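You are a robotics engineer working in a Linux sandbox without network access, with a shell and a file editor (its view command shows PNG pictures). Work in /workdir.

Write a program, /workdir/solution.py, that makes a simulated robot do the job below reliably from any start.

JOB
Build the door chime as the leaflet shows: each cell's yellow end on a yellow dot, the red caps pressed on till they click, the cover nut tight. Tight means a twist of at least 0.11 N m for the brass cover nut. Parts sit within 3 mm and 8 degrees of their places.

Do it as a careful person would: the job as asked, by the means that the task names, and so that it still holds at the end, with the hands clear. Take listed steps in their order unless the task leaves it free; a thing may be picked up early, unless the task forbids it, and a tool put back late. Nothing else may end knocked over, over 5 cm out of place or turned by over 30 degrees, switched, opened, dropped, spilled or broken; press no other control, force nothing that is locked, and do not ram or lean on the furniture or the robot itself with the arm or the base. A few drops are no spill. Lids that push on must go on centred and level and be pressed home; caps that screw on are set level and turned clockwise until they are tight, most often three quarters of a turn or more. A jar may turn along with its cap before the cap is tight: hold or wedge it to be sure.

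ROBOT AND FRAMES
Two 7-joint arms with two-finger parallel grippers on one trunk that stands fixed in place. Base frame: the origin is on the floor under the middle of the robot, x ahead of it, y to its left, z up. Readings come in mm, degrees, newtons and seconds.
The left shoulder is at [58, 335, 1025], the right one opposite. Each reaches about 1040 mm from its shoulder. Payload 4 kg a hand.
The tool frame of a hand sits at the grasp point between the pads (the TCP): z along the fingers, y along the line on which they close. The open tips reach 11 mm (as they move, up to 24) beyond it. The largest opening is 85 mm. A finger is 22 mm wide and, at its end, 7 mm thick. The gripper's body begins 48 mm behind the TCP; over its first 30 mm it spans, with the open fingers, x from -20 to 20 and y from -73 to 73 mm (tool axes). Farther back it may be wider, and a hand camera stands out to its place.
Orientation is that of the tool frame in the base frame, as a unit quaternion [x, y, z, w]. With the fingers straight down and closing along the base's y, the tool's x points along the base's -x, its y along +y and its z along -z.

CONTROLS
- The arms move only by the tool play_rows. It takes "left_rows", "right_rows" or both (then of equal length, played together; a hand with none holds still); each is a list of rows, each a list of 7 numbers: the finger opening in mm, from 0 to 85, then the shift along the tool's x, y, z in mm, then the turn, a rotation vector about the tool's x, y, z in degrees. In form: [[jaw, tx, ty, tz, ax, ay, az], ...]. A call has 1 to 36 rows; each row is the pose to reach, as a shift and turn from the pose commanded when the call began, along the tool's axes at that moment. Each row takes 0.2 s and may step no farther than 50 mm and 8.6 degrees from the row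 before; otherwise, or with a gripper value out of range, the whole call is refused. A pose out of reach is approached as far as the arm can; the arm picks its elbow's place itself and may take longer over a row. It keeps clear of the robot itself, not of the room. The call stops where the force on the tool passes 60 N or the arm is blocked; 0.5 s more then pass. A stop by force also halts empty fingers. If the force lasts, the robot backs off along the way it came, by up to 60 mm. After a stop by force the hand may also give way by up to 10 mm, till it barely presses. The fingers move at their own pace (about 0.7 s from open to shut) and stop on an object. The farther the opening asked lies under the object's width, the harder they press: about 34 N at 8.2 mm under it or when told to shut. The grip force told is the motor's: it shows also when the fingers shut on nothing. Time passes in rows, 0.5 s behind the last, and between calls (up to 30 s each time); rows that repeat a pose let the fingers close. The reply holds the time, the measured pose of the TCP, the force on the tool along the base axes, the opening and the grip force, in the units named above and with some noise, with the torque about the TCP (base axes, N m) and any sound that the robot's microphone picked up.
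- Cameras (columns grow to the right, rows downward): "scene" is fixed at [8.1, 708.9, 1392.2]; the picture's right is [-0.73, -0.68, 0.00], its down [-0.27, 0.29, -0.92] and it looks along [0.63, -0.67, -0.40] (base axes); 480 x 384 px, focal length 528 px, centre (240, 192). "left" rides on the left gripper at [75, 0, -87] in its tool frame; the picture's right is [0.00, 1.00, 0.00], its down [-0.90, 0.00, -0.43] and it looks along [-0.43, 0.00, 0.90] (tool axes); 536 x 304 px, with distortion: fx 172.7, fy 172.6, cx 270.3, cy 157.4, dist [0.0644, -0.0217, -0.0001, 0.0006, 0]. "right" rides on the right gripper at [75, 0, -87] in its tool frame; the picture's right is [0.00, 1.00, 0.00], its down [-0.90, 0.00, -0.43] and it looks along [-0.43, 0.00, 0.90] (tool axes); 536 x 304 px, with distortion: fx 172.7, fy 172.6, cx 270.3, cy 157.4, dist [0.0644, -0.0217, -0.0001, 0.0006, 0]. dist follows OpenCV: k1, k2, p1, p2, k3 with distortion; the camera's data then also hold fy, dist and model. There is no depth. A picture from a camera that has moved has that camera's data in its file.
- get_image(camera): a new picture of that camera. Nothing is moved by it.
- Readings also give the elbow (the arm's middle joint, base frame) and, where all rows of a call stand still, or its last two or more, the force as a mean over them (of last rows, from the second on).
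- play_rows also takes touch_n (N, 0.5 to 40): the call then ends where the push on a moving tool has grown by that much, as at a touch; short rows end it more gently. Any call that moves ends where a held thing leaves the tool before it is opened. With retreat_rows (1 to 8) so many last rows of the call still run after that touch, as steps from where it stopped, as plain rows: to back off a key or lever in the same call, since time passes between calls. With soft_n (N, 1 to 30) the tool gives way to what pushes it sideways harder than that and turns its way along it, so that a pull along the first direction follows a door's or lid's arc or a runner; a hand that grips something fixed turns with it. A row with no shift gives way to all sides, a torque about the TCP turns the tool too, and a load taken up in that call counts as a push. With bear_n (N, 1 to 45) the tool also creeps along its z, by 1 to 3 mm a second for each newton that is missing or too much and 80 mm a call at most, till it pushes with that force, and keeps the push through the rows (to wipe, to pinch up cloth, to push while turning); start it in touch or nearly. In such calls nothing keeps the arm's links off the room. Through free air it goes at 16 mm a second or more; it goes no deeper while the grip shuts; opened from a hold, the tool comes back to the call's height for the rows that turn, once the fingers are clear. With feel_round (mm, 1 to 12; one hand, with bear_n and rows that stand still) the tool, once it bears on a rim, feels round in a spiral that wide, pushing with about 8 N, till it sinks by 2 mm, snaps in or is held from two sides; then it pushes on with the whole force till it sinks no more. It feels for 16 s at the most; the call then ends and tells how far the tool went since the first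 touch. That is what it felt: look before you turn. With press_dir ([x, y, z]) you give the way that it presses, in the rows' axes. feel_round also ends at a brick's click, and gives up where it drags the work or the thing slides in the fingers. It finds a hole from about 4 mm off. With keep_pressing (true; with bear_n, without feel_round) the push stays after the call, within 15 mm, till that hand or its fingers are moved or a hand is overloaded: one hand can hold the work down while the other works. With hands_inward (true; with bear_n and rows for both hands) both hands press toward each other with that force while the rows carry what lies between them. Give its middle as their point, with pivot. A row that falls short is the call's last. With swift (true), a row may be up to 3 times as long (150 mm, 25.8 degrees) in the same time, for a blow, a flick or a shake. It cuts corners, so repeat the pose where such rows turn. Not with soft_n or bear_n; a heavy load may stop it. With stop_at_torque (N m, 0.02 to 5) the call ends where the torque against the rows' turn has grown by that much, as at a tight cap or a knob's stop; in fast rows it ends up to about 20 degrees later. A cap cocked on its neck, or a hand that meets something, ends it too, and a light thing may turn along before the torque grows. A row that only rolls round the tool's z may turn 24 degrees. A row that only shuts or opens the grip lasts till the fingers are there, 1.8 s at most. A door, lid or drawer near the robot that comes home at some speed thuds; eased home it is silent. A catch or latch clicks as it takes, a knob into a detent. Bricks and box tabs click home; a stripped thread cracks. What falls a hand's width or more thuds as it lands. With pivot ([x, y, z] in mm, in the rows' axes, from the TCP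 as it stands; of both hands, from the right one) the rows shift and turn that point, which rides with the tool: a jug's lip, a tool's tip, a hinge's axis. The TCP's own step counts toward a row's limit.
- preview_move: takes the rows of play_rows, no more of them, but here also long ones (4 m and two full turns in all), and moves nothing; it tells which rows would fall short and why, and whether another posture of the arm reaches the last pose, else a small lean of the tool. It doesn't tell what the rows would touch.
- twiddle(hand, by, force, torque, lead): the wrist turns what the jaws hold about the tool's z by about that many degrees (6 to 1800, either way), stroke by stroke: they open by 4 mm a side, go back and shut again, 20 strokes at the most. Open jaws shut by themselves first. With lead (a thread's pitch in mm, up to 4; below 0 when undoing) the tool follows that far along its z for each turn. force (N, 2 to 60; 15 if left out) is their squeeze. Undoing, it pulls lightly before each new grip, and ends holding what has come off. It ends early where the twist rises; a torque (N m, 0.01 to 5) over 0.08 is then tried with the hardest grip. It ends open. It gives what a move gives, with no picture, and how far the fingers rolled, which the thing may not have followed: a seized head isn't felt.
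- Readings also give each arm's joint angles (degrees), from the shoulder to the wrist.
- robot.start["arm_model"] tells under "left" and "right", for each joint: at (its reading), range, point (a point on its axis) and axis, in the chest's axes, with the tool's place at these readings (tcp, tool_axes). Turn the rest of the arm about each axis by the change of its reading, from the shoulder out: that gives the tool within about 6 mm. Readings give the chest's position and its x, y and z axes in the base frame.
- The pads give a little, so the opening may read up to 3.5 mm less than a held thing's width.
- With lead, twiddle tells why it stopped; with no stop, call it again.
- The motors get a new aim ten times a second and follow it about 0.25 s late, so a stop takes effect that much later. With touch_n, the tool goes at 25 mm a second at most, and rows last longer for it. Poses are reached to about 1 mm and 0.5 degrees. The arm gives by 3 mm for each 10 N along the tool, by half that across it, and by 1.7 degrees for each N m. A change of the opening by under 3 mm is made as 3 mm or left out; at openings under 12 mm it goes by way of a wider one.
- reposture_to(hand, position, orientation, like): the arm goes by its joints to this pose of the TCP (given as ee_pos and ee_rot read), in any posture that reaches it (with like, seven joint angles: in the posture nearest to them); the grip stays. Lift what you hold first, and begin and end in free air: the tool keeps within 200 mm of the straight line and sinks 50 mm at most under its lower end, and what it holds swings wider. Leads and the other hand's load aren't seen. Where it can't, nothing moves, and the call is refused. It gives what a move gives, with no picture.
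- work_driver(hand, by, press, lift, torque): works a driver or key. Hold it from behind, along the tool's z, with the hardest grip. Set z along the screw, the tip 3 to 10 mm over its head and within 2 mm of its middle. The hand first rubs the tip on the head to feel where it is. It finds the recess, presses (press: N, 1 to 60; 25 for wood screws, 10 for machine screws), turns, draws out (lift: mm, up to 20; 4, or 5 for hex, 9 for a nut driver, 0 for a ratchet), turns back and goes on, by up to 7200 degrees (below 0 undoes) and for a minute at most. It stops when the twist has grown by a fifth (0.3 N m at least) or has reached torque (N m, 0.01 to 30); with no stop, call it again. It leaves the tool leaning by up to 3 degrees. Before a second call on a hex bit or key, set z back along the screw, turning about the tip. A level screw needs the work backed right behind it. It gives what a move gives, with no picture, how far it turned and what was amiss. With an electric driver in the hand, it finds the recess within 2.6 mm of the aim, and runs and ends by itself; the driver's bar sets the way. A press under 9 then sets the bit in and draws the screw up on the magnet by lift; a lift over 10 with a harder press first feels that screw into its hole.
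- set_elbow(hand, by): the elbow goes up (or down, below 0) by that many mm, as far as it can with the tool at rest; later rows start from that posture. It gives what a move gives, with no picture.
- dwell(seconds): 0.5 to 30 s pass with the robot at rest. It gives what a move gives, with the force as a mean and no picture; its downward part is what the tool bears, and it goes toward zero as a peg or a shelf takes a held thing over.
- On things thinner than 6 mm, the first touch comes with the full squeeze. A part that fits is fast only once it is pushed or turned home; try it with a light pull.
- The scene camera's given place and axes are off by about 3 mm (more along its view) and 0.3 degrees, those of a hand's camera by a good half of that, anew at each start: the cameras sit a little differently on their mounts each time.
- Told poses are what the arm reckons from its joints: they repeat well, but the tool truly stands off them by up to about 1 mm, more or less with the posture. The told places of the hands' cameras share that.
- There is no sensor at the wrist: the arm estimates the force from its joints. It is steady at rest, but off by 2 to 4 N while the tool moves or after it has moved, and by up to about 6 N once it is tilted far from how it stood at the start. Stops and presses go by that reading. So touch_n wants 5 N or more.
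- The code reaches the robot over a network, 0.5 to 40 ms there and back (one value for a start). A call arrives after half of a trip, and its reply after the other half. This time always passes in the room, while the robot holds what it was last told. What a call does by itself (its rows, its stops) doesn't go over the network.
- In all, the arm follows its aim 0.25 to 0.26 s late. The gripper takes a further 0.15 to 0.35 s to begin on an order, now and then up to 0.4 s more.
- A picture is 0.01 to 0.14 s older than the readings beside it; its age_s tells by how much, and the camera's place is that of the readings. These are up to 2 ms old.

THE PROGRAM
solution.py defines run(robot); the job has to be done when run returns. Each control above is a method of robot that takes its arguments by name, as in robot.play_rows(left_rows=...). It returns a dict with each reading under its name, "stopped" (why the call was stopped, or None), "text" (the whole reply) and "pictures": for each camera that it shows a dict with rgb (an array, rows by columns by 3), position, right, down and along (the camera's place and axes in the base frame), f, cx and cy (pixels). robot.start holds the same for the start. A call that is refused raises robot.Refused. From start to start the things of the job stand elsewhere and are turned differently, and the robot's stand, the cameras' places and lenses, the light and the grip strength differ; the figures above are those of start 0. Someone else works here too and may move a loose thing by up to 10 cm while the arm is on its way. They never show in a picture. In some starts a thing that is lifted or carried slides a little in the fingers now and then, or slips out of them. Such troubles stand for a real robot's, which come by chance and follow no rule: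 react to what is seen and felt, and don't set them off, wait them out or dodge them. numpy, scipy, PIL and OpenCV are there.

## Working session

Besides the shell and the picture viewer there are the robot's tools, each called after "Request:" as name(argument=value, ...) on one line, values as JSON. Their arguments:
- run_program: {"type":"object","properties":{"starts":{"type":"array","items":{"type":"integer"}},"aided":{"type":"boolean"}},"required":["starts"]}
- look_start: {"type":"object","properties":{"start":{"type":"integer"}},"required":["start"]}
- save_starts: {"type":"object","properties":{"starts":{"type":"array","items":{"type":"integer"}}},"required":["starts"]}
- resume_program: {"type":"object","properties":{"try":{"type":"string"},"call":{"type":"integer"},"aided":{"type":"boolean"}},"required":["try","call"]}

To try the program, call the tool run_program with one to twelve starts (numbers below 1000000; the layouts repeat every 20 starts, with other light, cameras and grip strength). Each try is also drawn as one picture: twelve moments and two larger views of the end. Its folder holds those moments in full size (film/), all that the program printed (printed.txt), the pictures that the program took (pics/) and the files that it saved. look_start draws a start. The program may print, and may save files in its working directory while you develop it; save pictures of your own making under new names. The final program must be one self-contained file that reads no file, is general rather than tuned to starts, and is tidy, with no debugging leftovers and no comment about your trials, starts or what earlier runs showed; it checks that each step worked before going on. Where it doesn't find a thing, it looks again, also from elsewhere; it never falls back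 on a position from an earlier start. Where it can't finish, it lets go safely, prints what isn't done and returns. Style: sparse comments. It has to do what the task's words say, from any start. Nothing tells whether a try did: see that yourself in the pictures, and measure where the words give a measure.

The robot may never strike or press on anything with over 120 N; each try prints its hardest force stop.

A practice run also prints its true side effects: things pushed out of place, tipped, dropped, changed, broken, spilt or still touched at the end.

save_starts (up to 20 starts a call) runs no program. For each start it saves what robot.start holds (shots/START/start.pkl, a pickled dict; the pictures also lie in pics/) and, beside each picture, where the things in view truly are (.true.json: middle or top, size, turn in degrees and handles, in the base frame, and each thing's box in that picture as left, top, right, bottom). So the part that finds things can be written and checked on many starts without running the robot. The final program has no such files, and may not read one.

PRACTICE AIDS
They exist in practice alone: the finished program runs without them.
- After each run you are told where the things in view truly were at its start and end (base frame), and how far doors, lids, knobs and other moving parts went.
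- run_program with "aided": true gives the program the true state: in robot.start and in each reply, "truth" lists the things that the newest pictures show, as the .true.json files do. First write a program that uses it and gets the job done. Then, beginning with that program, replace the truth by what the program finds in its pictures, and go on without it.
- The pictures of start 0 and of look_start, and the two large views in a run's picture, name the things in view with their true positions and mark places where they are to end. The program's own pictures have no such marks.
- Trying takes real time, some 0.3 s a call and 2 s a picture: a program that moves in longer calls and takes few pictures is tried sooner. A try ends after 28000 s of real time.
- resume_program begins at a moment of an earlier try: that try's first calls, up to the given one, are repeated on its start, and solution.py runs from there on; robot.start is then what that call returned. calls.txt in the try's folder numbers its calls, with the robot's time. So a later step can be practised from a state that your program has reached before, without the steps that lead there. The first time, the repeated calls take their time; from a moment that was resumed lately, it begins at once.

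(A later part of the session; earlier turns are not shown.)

```bash
cd /workdir && cat src/c_hand.py
```

```text
# ---------------------------------------------------------------- the arms

FLIP = np.diag([-1.0, 1.0, -1.0, 1.0])
REACH, WRIST, TIPS = 722.0, 310.0, 24.0
# The gripper's body and the wrist lie within BULK of these points.
SPINE, BULK = np.array([(0, y, 60) for y in range(-40, 41, 20)] + [(0, 0, z) for z in range(80, 300, 20)]), 50.0


def raised(T, by):
    return pose(z=by) @ T


def posed(coordinates):
    return pose(*coordinates[:3], coordinates[6]) @ twist(np.r_[0, 0, 0, coordinates[3:6]])


def envelope(gap):
    """Points on the outside of a hand: fingers, knuckles, body, wrist and camera."""
    g, t = gap / 2, tip_reach(gap)
    parts = [box(l, 2 * w, z, z) for l in (0, 22) for w, z in ((g, -t), (g + 7, -t), (g + 12, 12 - t))]
    parts += [box(30, 2 * g + 64, 42 - t, 42 - t), box(40, g + 104, 50, 75)]
    parts += [cylinder(90 if z < 300 else 112, z, z)[::4] for z in range(90, 400, 40)]
    parts += [box(40, w, 70, 115, -78) for w in (0, 124)]
    return np.vstack(parts)


class Slipped(Exception):
    pass


class Hand:
    """One arm. Its poses are the TCP's, with z up the fingers and x away from the camera."""

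    def __init__(self, robot, side):
        self.robot, self.side = robot, side
        self.sign = 1 if side == "left" else -1
        self.shoulder = np.array(robot.start["chest position"]) + [58, 335 * self.sign, 0]
        self.clicks = 0
        self.read(robot.start)
        self.aim, self.jaw = self.at, 85.0
        self.mount, self.wood, self.chime = np.zeros(6), None, None
        self.load = self.grip = self.origin = None

    def read(self, reply):
        tool = np.eye(4)
        tool[:3, :3] = Rotation.from_quat(reply[self.side + "_ee_rot"]).as_matrix()
        tool[:3, 3] = reply[self.side + "_ee_pos"]
        self.at = tool @ FLIP
        self.gap = reply[self.side + "_opening"]
        self.squeeze = reply[self.side + "_grasp_force"]
        self.force = np.array(reply[self.side + "_ft_force"])
        self.elbow = np.array(reply[self.side + "_elbow"])
        self.joints = np.array(reply[self.side + "_joint angles"])
        self.clicks += any(line.startswith("heard") and ("snap" in line or "click" in line)
                           for line in reply["text"].splitlines())

    def holds(self, part):
        return (self.squeeze > 2 or self.gap > self.jaw + 3) and -5.5 < self.gap - part.width < part.spare

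    def outline(self):
        """Points on the load, in the hand's frame."""
        length, width, height = self.load.size
        boxes = [box(k * length, j * width, 0, height) for k in (1, 0.7, 0.4, 0.1) for j in (1, 0.6, 0.2)]
        return apply(inv(self.grip), np.vstack(boxes))

    def pinches(self):
        return self.squeeze > 2 and self.gap > 2

    def look(self):
        reply = self.robot.get_image(camera=self.side)
        view = View(reply["pictures"][self.side], self.mount, self.at @ FLIP, self.gap, self.wood)
        keep(self, reply, view)  #D
        return view

    def slack(self, H):
        return REACH - np.linalg.norm(apply(H, [0, 0, WRIST]) - self.shoulder)

    def bearing(self, H):
        return np.degrees(np.arctan2(H[1, 3] - self.shoulder[1], H[0, 3] - self.shoulder[0]))

    def roll(self, H):
        """How far the last joint stands from its outer stop; it goes from about -10 to 335."""
        return wrap(self.sign * (yaw_of(H) - self.bearing(H)) - 160) + 160

    def strain(self, H):
        """A cost for a pose: out of reach, across the trunk, near the wrist's stops."""
        roll, bearing = self.roll(H), np.radians(self.bearing(H))
        wrist_out = H[:2, 2] @ [np.cos(bearing), np.sin(bearing)]
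        steep = max(0, tilt_of(H) - 25) / 30
        return (2 * max(0, -self.slack(raised(H, 25)), self.slack(H) - 400) + max(0, -self.sign * H[1, 3] - 130)
                + 0.5 * max(0, 10 - roll, roll - 320) + 8 * max(0, -5 - roll, roll - 330)
                + steep * max(0, 200 * abs(wrist_out + 0.4) - 30, 60 - roll, roll - 250) + abs(self.coordinates(H)[6]) / 30)

    def facing(self, H, yaw=0.0):
        """An upright pose at H's place, as near to this yaw as the last joint likes."""
        roll = wrap(self.sign * (yaw - self.bearing(H)) - 80) + 80
        return pose(*H[:3, 3], self.bearing(H) + self.sign * max(roll, 30))

    def leaned(self, H):
        """H, leaning outwards about the fingertips as little as brings it within reach."""
        b = np.radians(self.bearing(H))
        axis = H[:3, :3].T @ [np.sin(b), -np.cos(b), 0]
        for angle in np.arange(0, 25, 0.5):
            leaning = H @ pose(z=-TIPS) @ twist(np.r_[0, 0, 0, axis * angle]) @ pose(z=TIPS)
            if self.slack(leaning) >= 0:
                break
        return leaning

    def coordinates(self, H):
        yaw = self.bearing(H) + self.sign * self.roll(H)
        return np.r_[H[:3, 3], untwist(inv(pose(*H[:3, 3], yaw)) @ H)[3:], yaw]

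    def steps(self, start, goals, step):
        """The coordinates of the rows that lead from start through the goals."""
        points = [self.coordinates(start)]
        for goal in goals:
            a, b = points[-1], self.coordinates(goal)
            far, turn = np.linalg.norm((b - a)[:3]), np.linalg.norm((b - a)[3:6]) + abs(b[6] - a[6])
            if far > 0.02 or turn > 0.02 or len(points) == 1:
                points += list(np.linspace(a, b, 1 + int(np.ceil(max(far / step, turn / 8, 1) - 1e-3)))[1:])
        return points

    def move(self, *goals, jaw=None, step=45.0, rest=0, wary=False, **options):
        """Goes through the poses and stays for rest rows; if wary, in short legs that keep the elbow up.

        Returns why it stopped, or None."""
        self.jaw = self.jaw if jaw is None else float(np.clip(jaw, 0, 85))
        points = self.steps(self.aim, goals or [self.aim], step)
        points += points[-1:] * rest
        while len(points) > 1:
            count = int(np.cumprod([abs(p[6] - points[0][6]) < 170 for p in points[1:7 if wary else 37]]).sum())
            way = [posed(p) for p in points[1:count + 1]]
            rows = [[self.jaw, *map(float, untwist(FLIP @ inv(self.aim) @ H @ FLIP))] for H in way]
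            reply = self.robot.play_rows(**{self.side + "_rows": rows}, **options)
            self.read(reply)
            miss = untwist(inv(way[-1]) @ self.at)
            trace(self, way[-1], reply, options)  #D
            if self.load and not self.holds(self.load):
                self.aim, self.load = self.at, None
                raise Slipped("a part slipped out of the fingers")
            if reply["stopped"]:
                self.aim = self.at
                return reply["stopped"]
            if np.linalg.norm(self.force) > 10:
                self.aim = way[-1]
            else:
                self.aim = self.at if np.abs(miss).max() > 2.5 else way[-1] @ twist(miss / 2)
                if np.linalg.norm(miss[:3]) > 15 or np.linalg.norm(miss[3:]) > 8:
                    return "the arm fell short"
            if wary:
                self.raise_elbow()
            points = [self.coordinates(self.aim)] + points[count:] * (count + 1 < len(points))
        return None

    def splay(self):
        """How far the elbow stands out of the upright plane through shoulder and wrist."""
        x, y, _ = apply(self.at, [0, 0, WRIST]) - self.shoulder
        return self.sign * (self.elbow - self.shoulder) @ [-y, x, 0] / np.hypot(x, y)

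    def raise_elbow(self):
        """Keeps the elbow away from the walls."""
        if self.splay() > 45:
            self.follow(self.robot.set_elbow(hand=self.side, by=200))

    def wound_up(self):
        return self.splay() > 110 or np.abs(self.joints[[0, 2, 4]]).max() > 135

    def unwind(self):
        """Brings the joints back to an upright posture, with the tool where it is."""
        tool = self.at @ FLIP
        like = [-self.sign * self.bearing(self.at), 15, 0, 80, 0, 85, 170 - self.roll(self.at)]
        self.follow(self.robot.reposture_to(hand=self.side, position=tool[:3, 3].tolist(), like=list(map(float, like)),
                                            orientation=Rotation.from_matrix(tool[:3, :3]).as_quat().tolist()))

    def follow(self, reply):
        self.read(reply)
        self.aim = self.at
        trace(self, self.aim, reply, "FOLLOW")  #D

    def set_jaw(self, jaw):
        self.load = None
        self.move(jaw=jaw, rest=2)

    def rise(self, by, **options):
        return self.move(self.leaned(raised(self.aim, by)), **options)

    def twiddle(self, by, torque):
        """Turns a nut clockwise. Tells whether the twist rose to the torque."""
        reply = self.robot.twiddle(hand=self.side, by=by, force=15, torque=torque, lead=1.0)
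        self.follow(reply)
        self.jaw = self.gap
        return "rose to the torque" in (reply["stopped"] or "")
```

View /workdir/runs/044_start104/film.png

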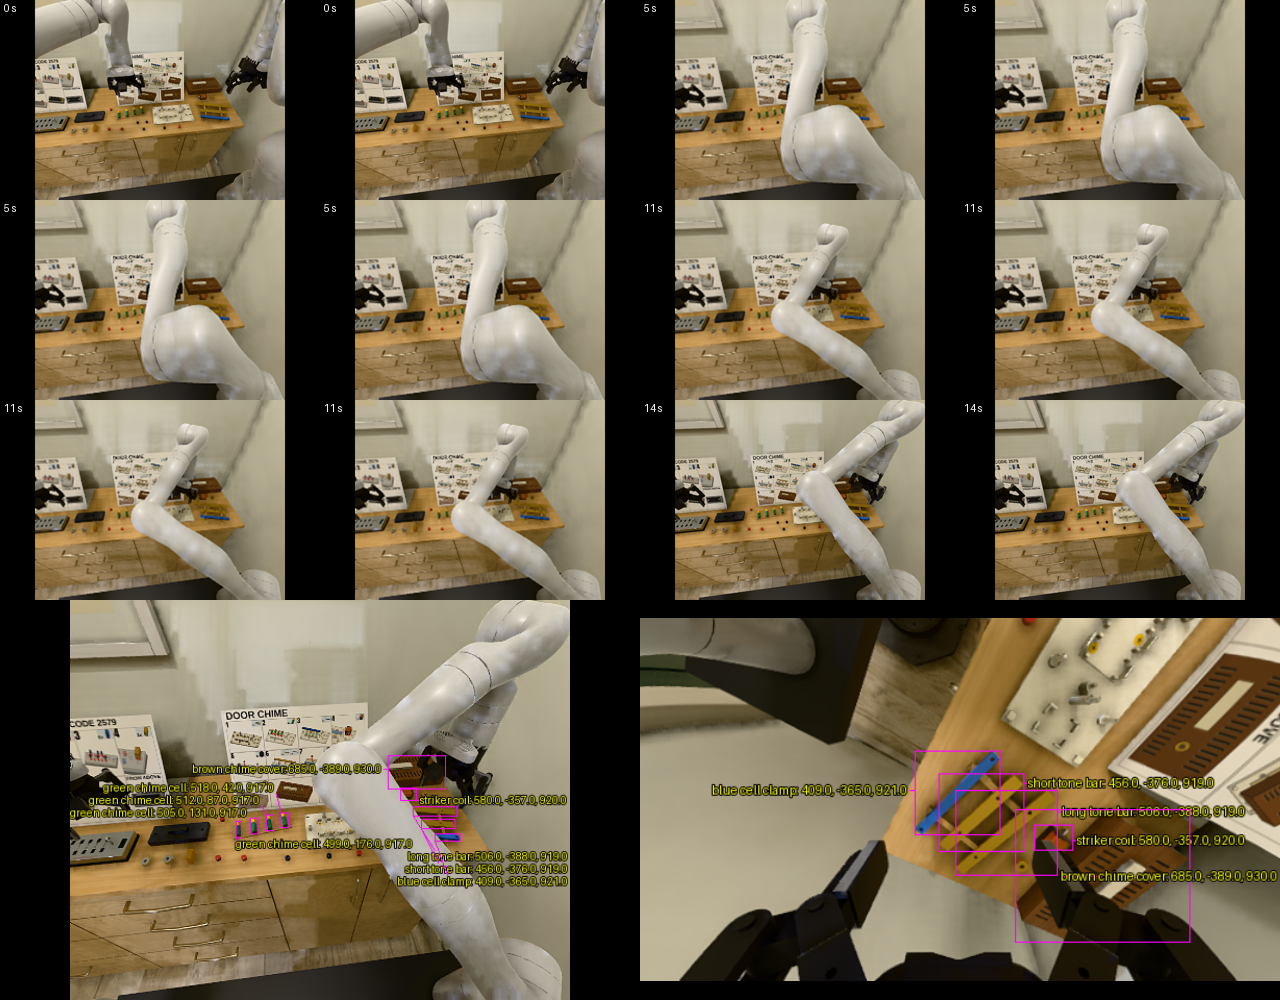

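```bash
cd /workdir && sed -n 260,560p src/d_job.py
```

```text
        return abs(u) < WALL and EDGE + 3 < v < BACK

    def spot(self, view, part, centre, radius):
        """Sightings of loose parts of this kind: those on the bench and on no other known thing."""
        solids = [solids_of(PLATE, self.chime)] + [solids_of(p, self.chime @ T) for p, T in self.built]
        solids += [solids_of(p, T) for p in KIT if p.size[0] > part.size[0] for T in self.likely(p)]
        free = view.without(solids + self.pages())
        fits = []
        for fit in sightings(view, part, centre, radius):
            middle = apply(fit.pose, [[[0, 0, part.size[2] / 2]]])
            ring = apply(fit.pose, cylinder(part.size[0] + 24, 0, 0))
            if free.colours_at(middle)[1].all() and (part.period or share(free, "wood", ring) > 0.5):
                fits.append(fit)
        return [fit for fit in fits if self.on_bench(fit.pose)]

    def survey(self, views, part):
        """Where the views show parts of this kind, the surest first."""
        heaps = []
        for view in views:
            centre = np.r_[apply(view.tool, [-30, 0, 0])[:2], self.chime[2, 3] + part.rest]
            for fit in self.spot(view, part, centre, 240):
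                heap = next((h for h in heaps if apart(h[0].pose, fit.pose) < 12), [])
                if not heap:
                    heaps.append(heap)
                heap.append(fit)

        def trust(heap):
            return sum(fit.score ** 2 for fit in heap)

        heaps = sorted((heap for heap in heaps if trust(heap) > 0.45), key=trust, reverse=True)
        log("stock", part.name, [(np.round(h[0].pose[:2, 3]).tolist(), [round(f.score, 1) for f in h]) for h in heaps])  #D
        return [max(heap, key=lambda fit: fit.support * fit.score).pose for heap in heaps]

    def prepare(self):
        self.park(self.left)
        self.sides = self.read_dots(self.calibrate(self.right))
        self.bench = self.chime
        views = self.overviews(self.right)
        self.calibrate(self.left)
        if apart(self.left.chime, self.chime) > 6:
            self.chime = self.right.chime = raised(self.left.chime, self.chime[2, 3] - self.left.chime[2, 3])
        views += self.overviews(self.left)
        self.find_leaflets(views)
        for part in KIT:
            self.loose[part] = self.survey(views, part)
        self.racks = [(T, (max(p.size[0], 80), 60, 3)) for p in KIT if p.rest for T in self.likely(p)]
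        self.homes = {p: T for p in KIT if p.size[0] > 100 for T in self.likely(p)}
        self.todo = self.steps()

    def search(self, part, shift):
        for hand in sorted((self.left, self.right), key=lambda hand: hand is not self.active):
            self.loose[part] = self.survey(self.overviews(hand, shift), part)
            if self.loose[part]:
                return
        for u in (0, -150, 150, -300, 290):
            if self.recover(part, self.bench @ pose(u + shift, -20)):
                return

    # ------------------------------------------------------------ taking a part

    def plan(self, hand, part, T, seat):
        """The best grip for taking the part from T to its seat, and what it costs."""
        options = []
        for roll, pitch in product((0,) if part.period else (0, 7, -7), (0, 4, 8, 13, -4, -8)):
            grips = [part.grip(yaw, pitch, roll) for yaw in part.turns]
            lean = 2.5 * abs(pitch) + 5 * abs(roll)
            taking = [T @ G for G in grips]
            placing = np.array([hand.strain(self.chime @ seat @ G) for G in grips])
            cost = (self.crowding(taking, part.opening, T) + [hand.strain(H) for H in taking]
                    + (placing if part.period == 360 else placing.min()) + lean)
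            options.append((cost.min() + 4 * (hand is not self.active), grips[cost.argmin()]))
            if cost.min() < lean + 10:
                break
        return min(options, key=lambda option: option[0])

    def fetch(self, part, seat):
        """Takes the handiest loose part of this kind. Returns the hand, or None if the part has gone."""
        _, G, hand, T = min(((*self.plan(hand, part, T, seat), hand, T) for T in self.likely(part)
                             for hand in (self.left, self.right)), key=lambda option: option[0])
        log("plan", part.name, hand.side, _, (inv(self.chime) @ T)[:3, 3], untwist(G))  #D
        TAG[0] = "hover " + part.name  #D
        self.use(hand)
        if part is COVER:
            self.watch(hand, hand.facing(hand.chime))
        self.travel(hand, raised(T @ G, part.size[2] - part.tips + 22), jaw=part.opening)
        now = self.identify(hand.look(), part, T)
        self.loose[part] = [P for P in self.loose[part] if P is not T]
        if now is None:
            self.recover(part, T)
            return None
        if apart(now, T) > 8 or abs(wrap(yaw_of(now) - yaw_of(T))) > 10:
            self.loose[part].insert(0, now)
            return None
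        self.left.clicks = self.right.clicks = 0
        self.misses.append(now @ G)
        self.grasp(hand, part, now, G)
        return hand

    def identify(self, view, part, T):
        """The part that was last seen at T, as it lies now."""
        others = [P for P in self.likely(part) if P is not T]
        for radius in (20, 130):
            fits = [fit for fit in self.spot(view, part, T[:3, 3], radius)
                    if all(apart(fit.pose, P) > 10 for P in others)]
            if not fits and radius == 20:
                fits = [fit for fit in [lying([view], part, T)] if fit.score > 0.6 and shows(view, part, fit.pose)]
            if fits:
                now = max(fits, key=lambda fit: fit.score - apart(fit.pose, T) / 500).pose
                log("seen", untwist(inv(T) @ now), [f.score for f in fits])  #D
                if part.period != 360:
                    turn = wrap(yaw_of(now) - yaw_of(T), part.period) if part.period else 0
                    now = pose(*now[:3, 3], yaw_of(T) + turn)
                return now
        log("not seen")  #D
        return T if T is self.measured else None

    def grasp(self, hand, part, T, G, short=3):
        """Takes the part, if the fingers get down to within so much of where they should be."""
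        goal = hand.leaned(T @ G)
        goal = raised(goal, 0.2 * tilt_of(inv(T @ G) @ goal))
        hand.move(hand.leaned(raised(goal, part.size[2] - part.tips + 4)))
        self.touch(hand, goal, step=10 if short == 3 else 3)
        if hand.at[2, 3] - goal[2, 3] < short:
            hand.set_jaw(part.width - part.squeeze)
        if not hand.holds(part) or hand.jaw > part.width:
            hand.set_jaw(part.opening)
            hand.rise(part.size[2] + 20)
            raise Slipped("the fingers missed a part")
        # The pads centre the part and square it to themselves; a long part keeps most of its roll.
        G = inv(T) @ hand.at @ pose(z=-TIPS)
        turn = pose(yaw=yaw_of(G) - (wrap(yaw_of(G), 180) if part.period else 0))
        x, _, z, roll, pitch, _ = untwist(inv(turn) @ G)
        G = twist([x, 0, z, 0.7 * roll if part.play[3] else 0, pitch, 0]) @ pose(z=TIPS)
        hand.load, hand.origin, hand.grip = part, hand.at, turn @ G if part.period else G
        self.misses.clear()
        hand.rise(12, step=6)

    def lay(self, hand, goal):
        """Sets what the fingers hold down, by touch, with the hand near goal."""
        log("PUT BACK")  #D
        self.travel(hand, raised(goal, 20), above=15)
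        self.touch(hand, raised(goal, -5), slack=12, step=3)
        height = hand.load.size[2] if hand.load else 15
        hand.set_jaw(hand.gap + 12)
        hand.rise(height + 20)

    # ------------------------------------------------------------ getting a dropped part back

    def inspect(self, part, place, radius):
        """Views a place from four sides. Returns the views and the pose of a stray part there, or None."""
        u, v, _ = apply(inv(self.bench), place[:3, 3])
        over = self.bench @ pose(np.clip(u, -380, 300), np.clip(v, -60, LANE), 100 + part.size[0] / 4)
        hand = min((self.left, self.right),
                   key=lambda hand: hand.strain(hand.facing(over)) + 20 * (hand is not self.active))
        self.use(hand)
        kinds = (part, *LOOKALIKES.get(part, ()))
        views = []
        for k in sorted(range(4), reverse=bool(hand.roll(hand.aim) > 170)):
            self.travel(hand, hand.facing(over) @ pose(yaw=hand.sign * 90 * k) @ pose(-15), above=15, jaw=85)
            TAG[0] = "stray " + part.name  #D
            views.append(hand.look())
        if abs(u) < 130 and part is not COVER:
            self.track(hand, views[0])
        known = [solids_of(p, self.chime @ seat, 0.5) for p, seat in self.built if p in kinds]
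        known += [solids_of(p, T) for p in kinds for T in self.likely(p)]
        views = [view.without(known + self.pages()) for view in views]
        pickle.dump((part.name, views[0].n, known + self.pages(), np.r_[place[:2, 3], hand.chime[2, 3]], radius), open(f"i{views[0].n:03d}.pkl", "wb"))  #D
        found = locate(views, part, np.r_[place[:2, 3], hand.chime[2, 3]], radius)
        return views, next((T for T in found if self.on_bench(T) and self.borne(part, T)), None)

    def borne(self, part, T):
        """Whether a part at T would lie on the bench or against something known."""
        middle = apply(T, [0, 0, part.size[2] / 2])
        nearest = min(distances(middle, *box) for box in self.obstacles() + self.racks)
        return middle[2] - self.chime[2, 3] < max(part.size[1:]) / 2 + 4 or nearest < np.linalg.norm(part.size) / 2 + 10

    def resting(self, views, part, T):
        """The part's pose if it lies at T ready to be taken: upright, on the bench or its rack. Else None."""
        length, _, height = part.size
        x, y, z = apply(T, [0, 0, height / 2]) - [0, 0, height / 2]
        level = min(self.active.chime[2, 3] + np.array([0, part.rest]), key=lambda level: abs(level - z))
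        fit = lying(views, part, pose(x, y, level, yaw_of(T)), 3)
        off_base = distances(solids_of(part, fit.pose, -1), self.chime, (*PLATE.size[:2], 200)).min() > 1
        crowded = self.crowding([fit.pose @ part.grip(yaw, 0) for yaw in part.turns], part.opening, None).min()
        log("resting", z - level, tilt_of(T), T[2, 0] * length / 2, fit.score, off_base, crowded)  #D
        flat = tilt_of(T) < 20 and abs(z - level) < 2.5 + length / 100 and abs(T[2, 0]) * length < 8
        return fit.pose if flat and off_base and crowded < 100 and fit.score > 0.4 else None

    def ways_to_hold(self, part, T):
        """For a part that lies anyhow at T: stand-ins for it, their poses, the turn that rights each, and a cost."""
        length, width, height = part.size
        if part is COVER:
            yield from ((replace(part, grip_x=5 * k), T @ pose(yaw=90 + 90 * k), pose(), 0) for k in (-1, 1))
            return
        roll = roll_of(T)
        c, s = np.abs([np.cos(np.radians(roll)), np.sin(np.radians(roll))])
        face, across, tall = (width, height)[int(s > c)], width * c + height * s, width * s + height * c
        if part is CELL or not part.period:
            across, tall = face, (height, width)[int(s > c)]
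        middle = pose(*apply(T, [0, 0, height / 2]), yaw_of(T))
        middle = middle @ pitched(np.clip(-np.degrees(np.arcsin(T[2, 0])), -20, 20) * bool(part.period))
        tipped = abs(roll) > 45
        for yaw in range(0, 360, 180 if length > 100 else 90 if part.period or s > c else 15):
            P = middle @ pose(0, 0, -tall / 2, yaw)
            shape = replace(part, size=(length, across, tall), width=face, spare=across - face + 2,
                            tips=min(part.tips, tall - 12) if part is COIL else part.tips)
            tip, cost = rolled(28 * tipped * (length > 100) * np.sign(P[:3, 1] @ T[:3, 2])), 40 * tipped
            if yaw % 180 and (part.period or tipped):
                shape = replace(part, size=(across, length, tall), width=length, tips=min(part.tips, 4))
                # Held like this it can be set up: the end on the camera's side will be the top.
                if tipped and (P[:3, 0] @ T[:3, 2] < 0.5 or part not in (CAP, COIL, NUT)):
                    tip, cost = pitched(73), 0
                elif part.period:
                    cost += 20
            for x in np.arange(-3, 4) * min(shape.size[0] / 8, 20):
                yield replace(shape, grip_x=x), P, tip, cost + 20 * abs(x + 3.5 * (tip[0, 2] > 0)) / shape.size[0]

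    def set_down(self, hand, part, tip):
        """The hand's pose that lays its load, tipped like this, where it came from or on a fresh, roomy spot."""
        load, H = hand.outline(), tip @ hand.grip
        H = raised(H, 0.5 - apply(H, np.vstack([load, envelope(hand.load.width)]))[:, 2].min())
        spots = [self.bench @ pose(u, v) for u in range(-300, 220, 25) for v in (-95, -75, -55, -35)]
        goals = [T @ pose(yaw=yaw) @ H for T in spots for yaw in range(0, 360, 18)]
        if part in self.homes:
            goals = [self.homes[part] @ pose(yaw=yaw) @ H for yaw in (0, 180)]
        points = np.array([apply(H, load) for H in goals])
        room = [distances(points, T, size).min(1) for T, size in self.obstacles() + self.racks]
        room = np.min(room + [np.maximum(apply(inv(self.bench), points)[..., 1].min(1) - EDGE, 0) / 2], axis=0)
        costs = 900 / (room + 3) + self.crowding(goals, hand.load.opening, None) + [hand.strain(H) for H in goals]
        spines = np.array([apply(H, SPINE) for H in goals])
        costs += 5 * np.maximum(BULK - np.min([distances(spines, *b).min(1) for b in self.obstacles()], axis=0), 0)
        costs += np.maximum(list(map(self.wrist_out, goals)), 280) - 280
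        costs += [sum(25 * np.exp(-(apart(H, earlier) / 40) ** 2) for earlier in self.laid) for H in goals]
        self.laid.append(goals[costs.argmin()])
        log("release", costs.min(), room[costs.argmin()], untwist(inv(self.bench) @ goals[costs.argmin()])[:3], hand.roll(goals[costs.argmin()]), tilt_of(goals[costs.argmin()]), min(distances(spines[costs.argmin()], *b).min() for b in self.obstacles()))  #D
        return self.laid[-1]

    def retrieve(self, hand, part, T):
        """Picks up a part however it lies and lays it down, turned towards upright."""
        options = []
        for shape, P, tip, cost in self.ways_to_hold(part, T):
            length, _, height = shape.size
            highest = height - 2 if shape.width != part.size[0] or part is not COIL else height / 2 - 6
            if part is CELL and length > 20 or not part.period and tilt_of(T) > 45:
                highest = height / 2 + 2.5
            for tips in np.arange(shape.tips, highest, 1.5):
                G = replace(shape, tips=tips).grip(0, 15 * (tip[0, 2] > 0))
                H = P @ G
                effort = cost + 3 * (tips - shape.tips) + hand.strain(H) + self.crowding([H], shape.opening - 2, None)[0]
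                options.append((effort, replace(shape, tips=tips), P, G, tip, highest - tips + 0.5))
        cost, shape, P, G, tip, short = min(options, key=lambda option: option[0])
        log("RETRIEVE", part.name, cost, shape.width, shape.spare, shape.tips, shape.grip_x, short, tilt_of(tip), untwist(inv(self.chime) @ P))  #D
        if cost > 150 and self.misses:
            self.misses.clear()
            return self.nudge(hand, part, T)
        self.misses.append(P @ G)
        self.travel(hand, raised(P @ G, shape.size[2] - shape.tips + 22), above=15, jaw=shape.opening - 2)
        self.grasp(hand, shape, P, G, short)
        self.lay(hand, self.set_down(hand, part, tip))

    def nudge(self, hand, part, T):
        """Draws a part that cannot be gripped towards more room, with the fingertips on its top."""
        radius = min(part.size[1:]) / 2
        middle = apply(T, [0, 0, part.size[2] / 2])
        starts = [pose(*middle + [0, 0, radius + TIPS], yaw) @ pose(x, y)
                  for yaw in range(0, 360, 30) for x in (-7, 0, 7) for y in (-4, 0, 4)]
        walls = [(P, size) for P, size in self.obstacles() if P[2, 3] + size[2] > middle[2]]
        options = []
        for angle in np.radians(np.arange(0, 360, 15)):
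            way = np.outer([0, 5, 10, 15, 20], [np.cos(angle), np.sin(angle), 0])
            room = np.min([distances(middle + way, *wall) for wall in walls], axis=0)
            costs = sum(self.crowding([pose(*shift) @ H for H in starts], 0, None) for shift in way[::2])
            costs += [hand.strain(H) + 3 * apart(H, pose(*middle)) for H in starts]
            cost = costs.min() + 1000 * np.sum(1 / (room + 1)) + self.random.uniform(0, 30)
            options.append((cost, starts[costs.argmin()], way[-1]))
        _, H, shift = min(options, key=lambda option: option[0])
        log("NUDGE", _, untwist(inv(self.chime) @ H), self.chime[:3, :3].T @ shift)  #D
        self.travel(hand, raised(H, 20), above=15, jaw=0)
        self.touch(hand, raised(H, -5), slack=12, force=5, step=2)
        hand.move(raised(hand.aim, -2), pose(*shift) @ raised(hand.aim, -2), step=3, touch_n=20)
        hand.rise(25)

    def seat_under(self, part, T):
        """The open seat that a part at T has gone into, if any."""
        deep = 6 if part is CELL else SEATING[part][0] - 1
        for seat in (seat for p, seat in self.todo if p is part):
            off = inv(self.chime @ seat) @ T
            turn = wrap(yaw_of(off), part.period) if part.period else 0
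            if apart(off, pose()) < 4 and off[2, 3] < deep and tilt_of(off) < 15 and abs(turn) < 10:
                return seat
        return None

    def recover(self, part, place):
        """Looks for a stray part around a place and sees to it that it lies well. Tells whether there was one."""
        radius, self.laid = 170, []
        for _ in range(14):
            with suppress(Slipped, Blocked):
                if self.active.pinches():
                    self.lay(self.active, self.active.origin)
                    place = self.active.at
                views, T = self.inspect(part, place, radius)
```

```bash
cd /workdir && cat t63.py | head -40; cat t71.py; python3 t71.py 2 044_start104:004_right,006_right 044_start109:004_right,006_right; cat src/a_vision.py
```

```text
# views from a final build's pics folder
from t6 import *
import json, os
MOUNT=np.eye(4); MOUNT[:3,:3]=Rotation.from_matrix(np.c_[[0,1,0],[-0.903,0,-0.43],[-0.43,0,0.903]]).as_matrix(); MOUNT[:3,3]=[75,0,-87]
def pic(run,name,wood=None,gap=85):
    f=f'runs/{run}/pics/{name}'; p=json.load(open(f+'.json')); p['rgb']=cv2.imread(f+'.png')[...,::-1]
    cam=np.eye(4); cam[:3,:3]=Rotation.from_matrix(np.c_[p['right'],p['down'],p['along']]).as_matrix(); cam[:3,3]=p['position']
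    return View(p,np.zeros(6),cam@inv(MOUNT),gap,wood)
if __name__=='__main__':
    w=pic('034_start74','005_right').wood; rows=[]
    for n in ('026','028'):
        v=pic('034_start74',n+'_right',w); print(w,v.wood)
        r,g,b=np.moveaxis(v.colour,-1,0)
        rows.append(np.hstack([likeness(v.colour,'brass'),np.clip(0.5+3*np.log(r/g),0,1),np.clip(0.3+0.5*np.log(g/b),0,1)])[::-1,::-1])
        for nm,P in dict(long=[595,-354,921],long2=[597,-330,921],short=[543,-352,921],wood=[570,-354,905],wood2=[630,-354,905],wood3=[630,-420,905],wood4=[500,-220,905]).items():
            c=v.colours_at(np.array([[P]],float))[0][0,0]; print(n,nm,c*(v.wood+4)-4,np.log(c[:2]/c[1:]))
        print([len(candidates(v,p,np.array([580,-340,917.]),200)) for p in (LONG_BAR,SHORT_BAR)])
    cv2.imwrite('mine/o.png',np.vstack(rows)*255)
import glob,sys,cv2,numpy as np
from tile import tile
ims=[];names=[]
for a in sys.argv[2:]:
    s,ns=a.split(':')
    for n in ns.split(','):
        f=glob.glob(f'runs/{s}/pics/{int(n):03d}_*.png')[0]
        ims.append(np.ascontiguousarray(cv2.imread(f)[::-1,::-1][30:304,68:468])); names.append(s.split('start')[1]+':'+n)
cv2.imwrite('mine/o.png',tile(ims,int(sys.argv[1]),1,names))
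"""Builds the door chime: cells, clamp, coil, grommets, tone bars, caps, cover, nut.

Lengths are in mm, angles in degrees, poses are 4x4 matrices. A part's frame has its
origin in the middle of its underside. The chime's frame is that of its base plate:
x towards the coil's end, y towards the long bar, z up from the bench.
"""
import copy
from contextlib import suppress
from dataclasses import dataclass, replace
from itertools import product

import cv2
import numpy as np
from scipy import ndimage
from scipy.spatial import ConvexHull
from scipy.spatial.transform import Rotation


# ---------------------------------------------------------------- geometry

def pose(x=0.0, y=0.0, z=0.0, yaw=0.0):
    T = np.eye(4)
    T[:3, :3] = Rotation.from_euler("z", yaw, degrees=True).as_matrix()
    T[:3, 3] = x, y, z
    return T


def twist(v):
    """The pose of a shift v[:3] and a rotation vector v[3:6]."""
    T = np.eye(4)
    T[:3, :3] = Rotation.from_rotvec(np.array(v[3:6], float), degrees=True).as_matrix()
    T[:3, 3] = v[:3]
    return T


def rolled(angle):
    return twist([0, 0, 0, angle, 0, 0])


def pitched(angle):
    return twist([0, 0, 0, 0, angle, 0])


def untwist(T):
    return np.r_[T[:3, 3], Rotation.from_matrix(T[:3, :3]).as_rotvec(degrees=True)]


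def inv(T):
    return np.linalg.inv(T)


def apply(T, points):
    return np.asarray(points, float) @ T[:3, :3].T + T[:3, 3]


def yaw_of(T):
    return float(np.degrees(np.arctan2(T[1, 0], T[0, 0])))


def tilt_of(T):
    return float(np.degrees(np.arccos(np.clip(T[2, 2], -1, 1))))


def roll_of(T):
    return float(np.degrees(np.arctan2(T[2, 1], T[2, 2])))


def wrap(angle, period=360.0):
    return (angle + period / 2) % period - period / 2


def apart(A, B):
    return float(np.hypot(*(A[:2, 3] - B[:2, 3])))


def box(length, width, z0, z1, x=0.0, y=0.0):
    return np.array([[x + i * length / 2, y + j * width / 2, z]
                     for z in {z0, z1} for i in (-1, 1) for j in (-1, 1)], float)


def rounded(length, width, z0, z1, r, x=0.0):
    rings = [(r * (1 - np.cos(a)), r * (1 - np.sin(a))) for a in np.radians([0, 30, 60, 90])]
    return np.vstack([box(length - 2 * d, width - 2 * d, z0 + h, z1 - h, x) for d, h in rings])


def cylinder(diameter, z0, z1, x=0.0, y=0.0):
    a = np.linspace(0, 2 * np.pi, 32, endpoint=False)
    ring = np.c_[x + np.cos(a) * diameter / 2, y + np.sin(a) * diameter / 2]
    return np.vstack([np.c_[ring, np.full(len(a), z)] for z in {z0, z1}])


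def rod(diameter, x0, x1, z):
    return cylinder(diameter, x0, x1)[:, ::-1] + [0, 0, z]


# ---------------------------------------------------------------- pictures

# Mixes of red, green and blue (each relative to the bench's wood) in which a material stands out.
TINTS = {"white": (-1, 0, 1), "brass": (-1.5, 2, -0.5), "red": (1, -1, 0), "cell": (-1, 2, -1),
         "dark": (-1, 0, 0), "blue": (-1, 0, 0.6), "light": (0, 1, 0), "not dark": (1, 0, 0),
         "not brass": (1.5, -2, 0.5)}


def ramp(value, low, high):
    return np.clip((value - low) / (high - low), 0, 1)


def likeness(colour, material):
    """From 0 to 1, how much colours (relative to the wood) look like a material."""
    r, g, b = np.moveaxis(np.maximum(colour, 0.01), -1, 0)
    warm, yellow = np.log(r / g), np.log(g / b)
    tests = {
        "wood": lambda: ramp(abs(warm), 0.22, 0.12) * ramp(yellow, -0.42, -0.28) * ramp(r, 0.2, 0.35),
        "white": lambda: ramp(yellow, -0.1, -0.25) * ramp(g, 0.55, 0.8) * ramp(warm, -0.6, -0.45),
        "dark": lambda: ramp(r, 0.45, 0.3) * ramp(warm, -0.6, -0.4) * ramp(yellow, 0.9, 0.5),
        "grey": lambda: ramp(r, 0.6, 0.45) * ramp(warm, 0.1, 0.0) * ramp(warm, -0.7, -0.5),
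        "red": lambda: ramp(warm, 0.22, 0.42) * ramp(yellow, 0.9, 0.6) * ramp(r, 0.12, 0.22),
        "orange": lambda: ramp(warm, 0.2, 0.35) * ramp(yellow, 0.3, 0.6) * ramp(r, 0.25, 0.4),
        "brown": lambda: ramp(warm, 0.08, 0.18) * ramp(g, 0.7, 0.5),
        "blue": lambda: ramp(warm, -0.35, -0.6) * ramp(yellow, -0.4, -0.7),
        "green": lambda: ramp(warm, -0.35, -0.65) * ramp(yellow, -0.55, -0.35),
        "yellow": lambda: ramp(yellow - 3 * warm + 1.5 * g, 1.75, 2.05) * ramp(warm, -0.17, -0.11),
        "brass": lambda: (ramp(yellow - 11 * warm, 0.35, 0.65) * ramp(yellow, 0.25, 0.45)
                          * ramp(warm, -0.45, -0.3) * ramp(r, 0.2, 0.35)),
    }
    return tests[material]().astype(np.float32)


def tip_reach(gap):
    """How far the fingertips stand beyond the TCP."""
    return float(np.interp(gap, [0, 20, 30, 40, 60, 85], [24, 24, 23.3, 22.3, 18.7, 11]))


def gripper_solids(gap):
    g, t = gap / 2, tip_reach(gap)
    solids = [box(40, 80, -70, -48)]
    for s in (-1, 1):
        solids.append(box(22, 12, t - 42, t - 3, 0, s * (g + 6)))
        solids.append(np.vstack([box(26, 33, t - 40, t - 40, 0, s * (g + 16.5)),
                                 box(36, 55 + g / 3, -62, -62, 0, s * (36 + g / 6))]))
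    return solids


class View:
    """A hand camera's picture, with the camera's corrected pose."""

    def __init__(self, picture, mount, tool, gap, wood=None):
        self.told = np.eye(4)
        axes = np.c_[picture["right"], picture["down"], picture["along"]]
        self.told[:3, :3] = Rotation.from_matrix(axes).as_matrix()
        self.told[:3, 3] = picture["position"]
        self.place(mount)
        self.tool, self.gap = tool, gap
        self.focal = np.array([picture["f"], picture.get("fy", picture["f"])])
        self.centre = np.array([picture["cx"], picture["cy"]])
        self.dist = np.array(picture.get("dist", np.zeros(5)), float)
        self.rgb = np.asarray(picture["rgb"], np.float32)[..., :3]
        self.clear = np.pad(np.ones(np.subtract(self.rgb.shape[:2], 4), np.uint8), 2)
        self.hide(apply(tool, solid) for solid in gripper_solids(gap))
        self.wood = self.wood_colour(wood)
        self.colour = (self.rgb + 4) / (self.wood + 4)

    def place(self, mount):
        self.camera = self.told @ twist(mount)
        self.eye = self.camera[:3, 3]

    def hide(self, solids):
        for solid in solids:
            points = np.linspace(solid[:, None], solid[None], 13).reshape(-1, 3)
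            points = points[(points - self.eye) @ self.camera[:3, 2] > 10]
            if len(points):
                cv2.fillConvexPoly(self.clear, cv2.convexHull(self.project(points).round().astype(np.int32)), 0)

    def without(self, solids):
        other = copy.copy(self)
        other.clear = self.clear.copy()
        other.hide(solids)
        return other

    def wood_colour(self, guess):
        pixels = self.rgb[self.clear > 0][::5] + 4
        hue = np.log(pixels[:, :2] / pixels[:, 1:])
        usable = (pixels[:, 0] > 60) & (pixels[:, 0] < 254)
        if guess is None:
            # In warm light, floor and walls look like wood too, but paler.
            woody = usable & (hue > [0.15, 0.35]).all(1) & (hue < [0.5, 1.25]).all(1)
            aim = np.percentile(hue[woody], 75, axis=0) if woody.any() else [0.3, 0.7]
            guess = 110 * np.exp([aim[0], 0, -aim[1]], dtype=np.float32) - 4
        alike = usable & (np.abs(hue - np.log((guess[:2] + 4) / (guess[1:] + 4))) < [0.06, 0.2]).all(1)
        return np.median(pixels[alike], axis=0) - 4 if alike.sum() > 1000 else guess

    def flat(self, points):
        p = (np.asarray(points, float) - self.eye) @ self.camera[:3, :3]
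        return p[..., :2] / np.maximum(p[..., 2:], 1.0)

    def project(self, points):
        q = self.flat(points)
        x, y = q[..., 0], q[..., 1]
        k1, k2, p1, p2, k3 = self.dist
        r = np.minimum(x * x + y * y, 3.3)
        g = 1 + r * (k1 + r * (k2 + r * k3))
        bent = np.stack([x * g + 2 * p1 * x * y + p2 * (r + 2 * x * x),
                         y * g + 2 * p2 * x * y + p1 * (r + 2 * y * y)], -1)
        return np.clip(bent * self.focal + self.centre, -3000, 3000)

    def sample(self, image, pixels, method=cv2.INTER_LINEAR):
        pixels = np.asarray(pixels, np.float32)
        return cv2.remap(image, pixels[..., 0], pixels[..., 1], method)

    def tint(self, name):
        return self.colour @ np.array(TINTS[name], np.float32)

    def colours_at(self, points):
        """Colours at a grid of points, and whether each is in sight."""
        pixels = self.project(points)
        return self.sample(self.colour, pixels), self.sample(self.clear, pixels, cv2.INTER_NEAREST) > 0


def find_edges(view, shape, T, reach):
    """Looks across the outlines of a shape's solids for the picture's edges.

    Returns the outline points (in the shape's frame), their outward normals and the
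    edges' places (in the picture), and a weight for each."""
    found = []
    for tint in sorted({tint for _, tint in shape}):
        points, tangents = [], []
        for solid in (s for s, t in shape if t == tint):
            flat = view.flat(apply(T, solid)) * view.focal
            ring = cv2.convexHull(flat.astype(np.float32), returnPoints=False)[:, 0]
            a, b = ring, np.roll(ring, -1)
            lengths = np.linalg.norm(flat[b] - flat[a], axis=1) + 1e-9
            ends = np.cumsum(lengths)
            count = int(np.clip(ends[-1] / 2, 16, 400))
            along = (np.arange(count) + 0.5) * ends[-1] / count
            k = np.searchsorted(ends, along)
            step = solid[b[k]] - solid[a[k]]
            points.append(solid[b[k]] - step * ((ends[k] - along) / lengths[k])[:, None])
            tangents.append(step / np.linalg.norm(step, axis=1, keepdims=True))
        points, tangents = np.vstack(points), np.vstack(tangents)
        pixels = view.project(apply(T, points))
        d = view.project(apply(T, points + 0.2 * tangents)) - pixels
        normals = np.c_[d[:, 1], -d[:, 0]] / (np.linalg.norm(d, axis=1, keepdims=True) + 1e-12)
        offsets = np.arange(-reach - 1.5, reach + 1.51, 0.25)
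        lines = pixels[:, None] + offsets[None, :, None] * normals[:, None]
        near = lines[:, np.abs(offsets) <= 1.5]
        seen = view.sample(view.clear, near, cv2.INTER_NEAREST).all(1)
        profile = view.sample(view.tint(tint), lines, cv2.INTER_CUBIC)
        drop = -4 * ndimage.gaussian_filter1d(profile, 2.5, axis=1, order=1, mode="nearest")
        drop *= view.sample(view.clear, lines, cv2.INTER_NEAREST)
        best = 6 + np.argmax((drop * (1 - 0.4 * (offsets / reach) ** 2))[:, 6:-6], axis=1)
        before, peak, after = (drop[np.arange(len(best)), best + i] for i in (-1, 0, 1))
        fine = 0.5 * (after - before) / np.maximum(2 * peak - before - after, 1e-6)
        edges = pixels + normals * (offsets[best] + 0.25 * np.clip(fine, -3, 3))[:, None]
        usual = np.percentile(peak[seen], 70) if seen.any() else 1.0
        weight = np.clip(peak / max(0.7 * usual, 0.04), 0, 1) ** 2 * (peak > 0.02) * (np.abs(fine) < 3)
        found.append([part[seen] for part in (points, normals, edges, weight)])
    return [np.concatenate(parts) for parts in zip(*found)]


def solve(misses, weights, x, prior, spread, scale):
    """Robust Gauss-Newton steps; returns the estimate and its standard deviations."""
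    for _ in range(4):
        r = misses(x)
        J = np.stack([(misses(x + 0.01 * e) - r) / 0.01 for e in np.eye(len(x))], 1)
        w = 3 * weights / (1 + (r / scale) ** 2) ** 2
        H = J.T @ (J * w[:, None]) + np.diag(1 / spread ** 2)
        x = x - np.linalg.solve(H, J.T @ (w * r) + (x - prior) / spread ** 2)
    return x, np.sqrt(np.diag(np.linalg.inv(H)))


class Fit:
    """The pose near T at which a shape's outlines lie on the edges in the views.

    spread tells how far it may differ from T along and about the shape's own axes."""

    def __init__(self, views, shape, T, spread, reach=6):
        spread = np.r_[np.maximum(spread, 1e-3), 0.3]
        x = np.zeros(7)
        for span in (reach, reach, (reach + 2) / 2, 2, 1.5):
            edges = [find_edges(view, shape, T @ twist(x), span) for view in views]
            weights = np.concatenate([e[3] for e in edges])

            def misses(x):
                at = T @ twist(x)
                return np.concatenate([((view.project(apply(at, points)) - seen) * normals).sum(1) + x[6]
                                       for view, (points, normals, seen, _) in zip(views, edges)])

            x, sigma = solve(misses, weights, x, np.zeros(7), spread, max(0.5, span - 1))
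        self.pose, self.sigma = T @ twist(x), sigma[:6]
        good = (np.abs(misses(x)) < 0.7) & (weights > 0.2)
        self.support = int(good.sum())
        self.score = self.support / max(len(good), 8)Traceback (most recent call last):
  File "/workdir/t71.py", line 7, in <module>
    f=glob.glob(f'runs/{s}/pics/{int(n):03d}_*.png')[0]
                                 ~~~^^^
ValueError: invalid literal for int() with base 10: '004_right'
```

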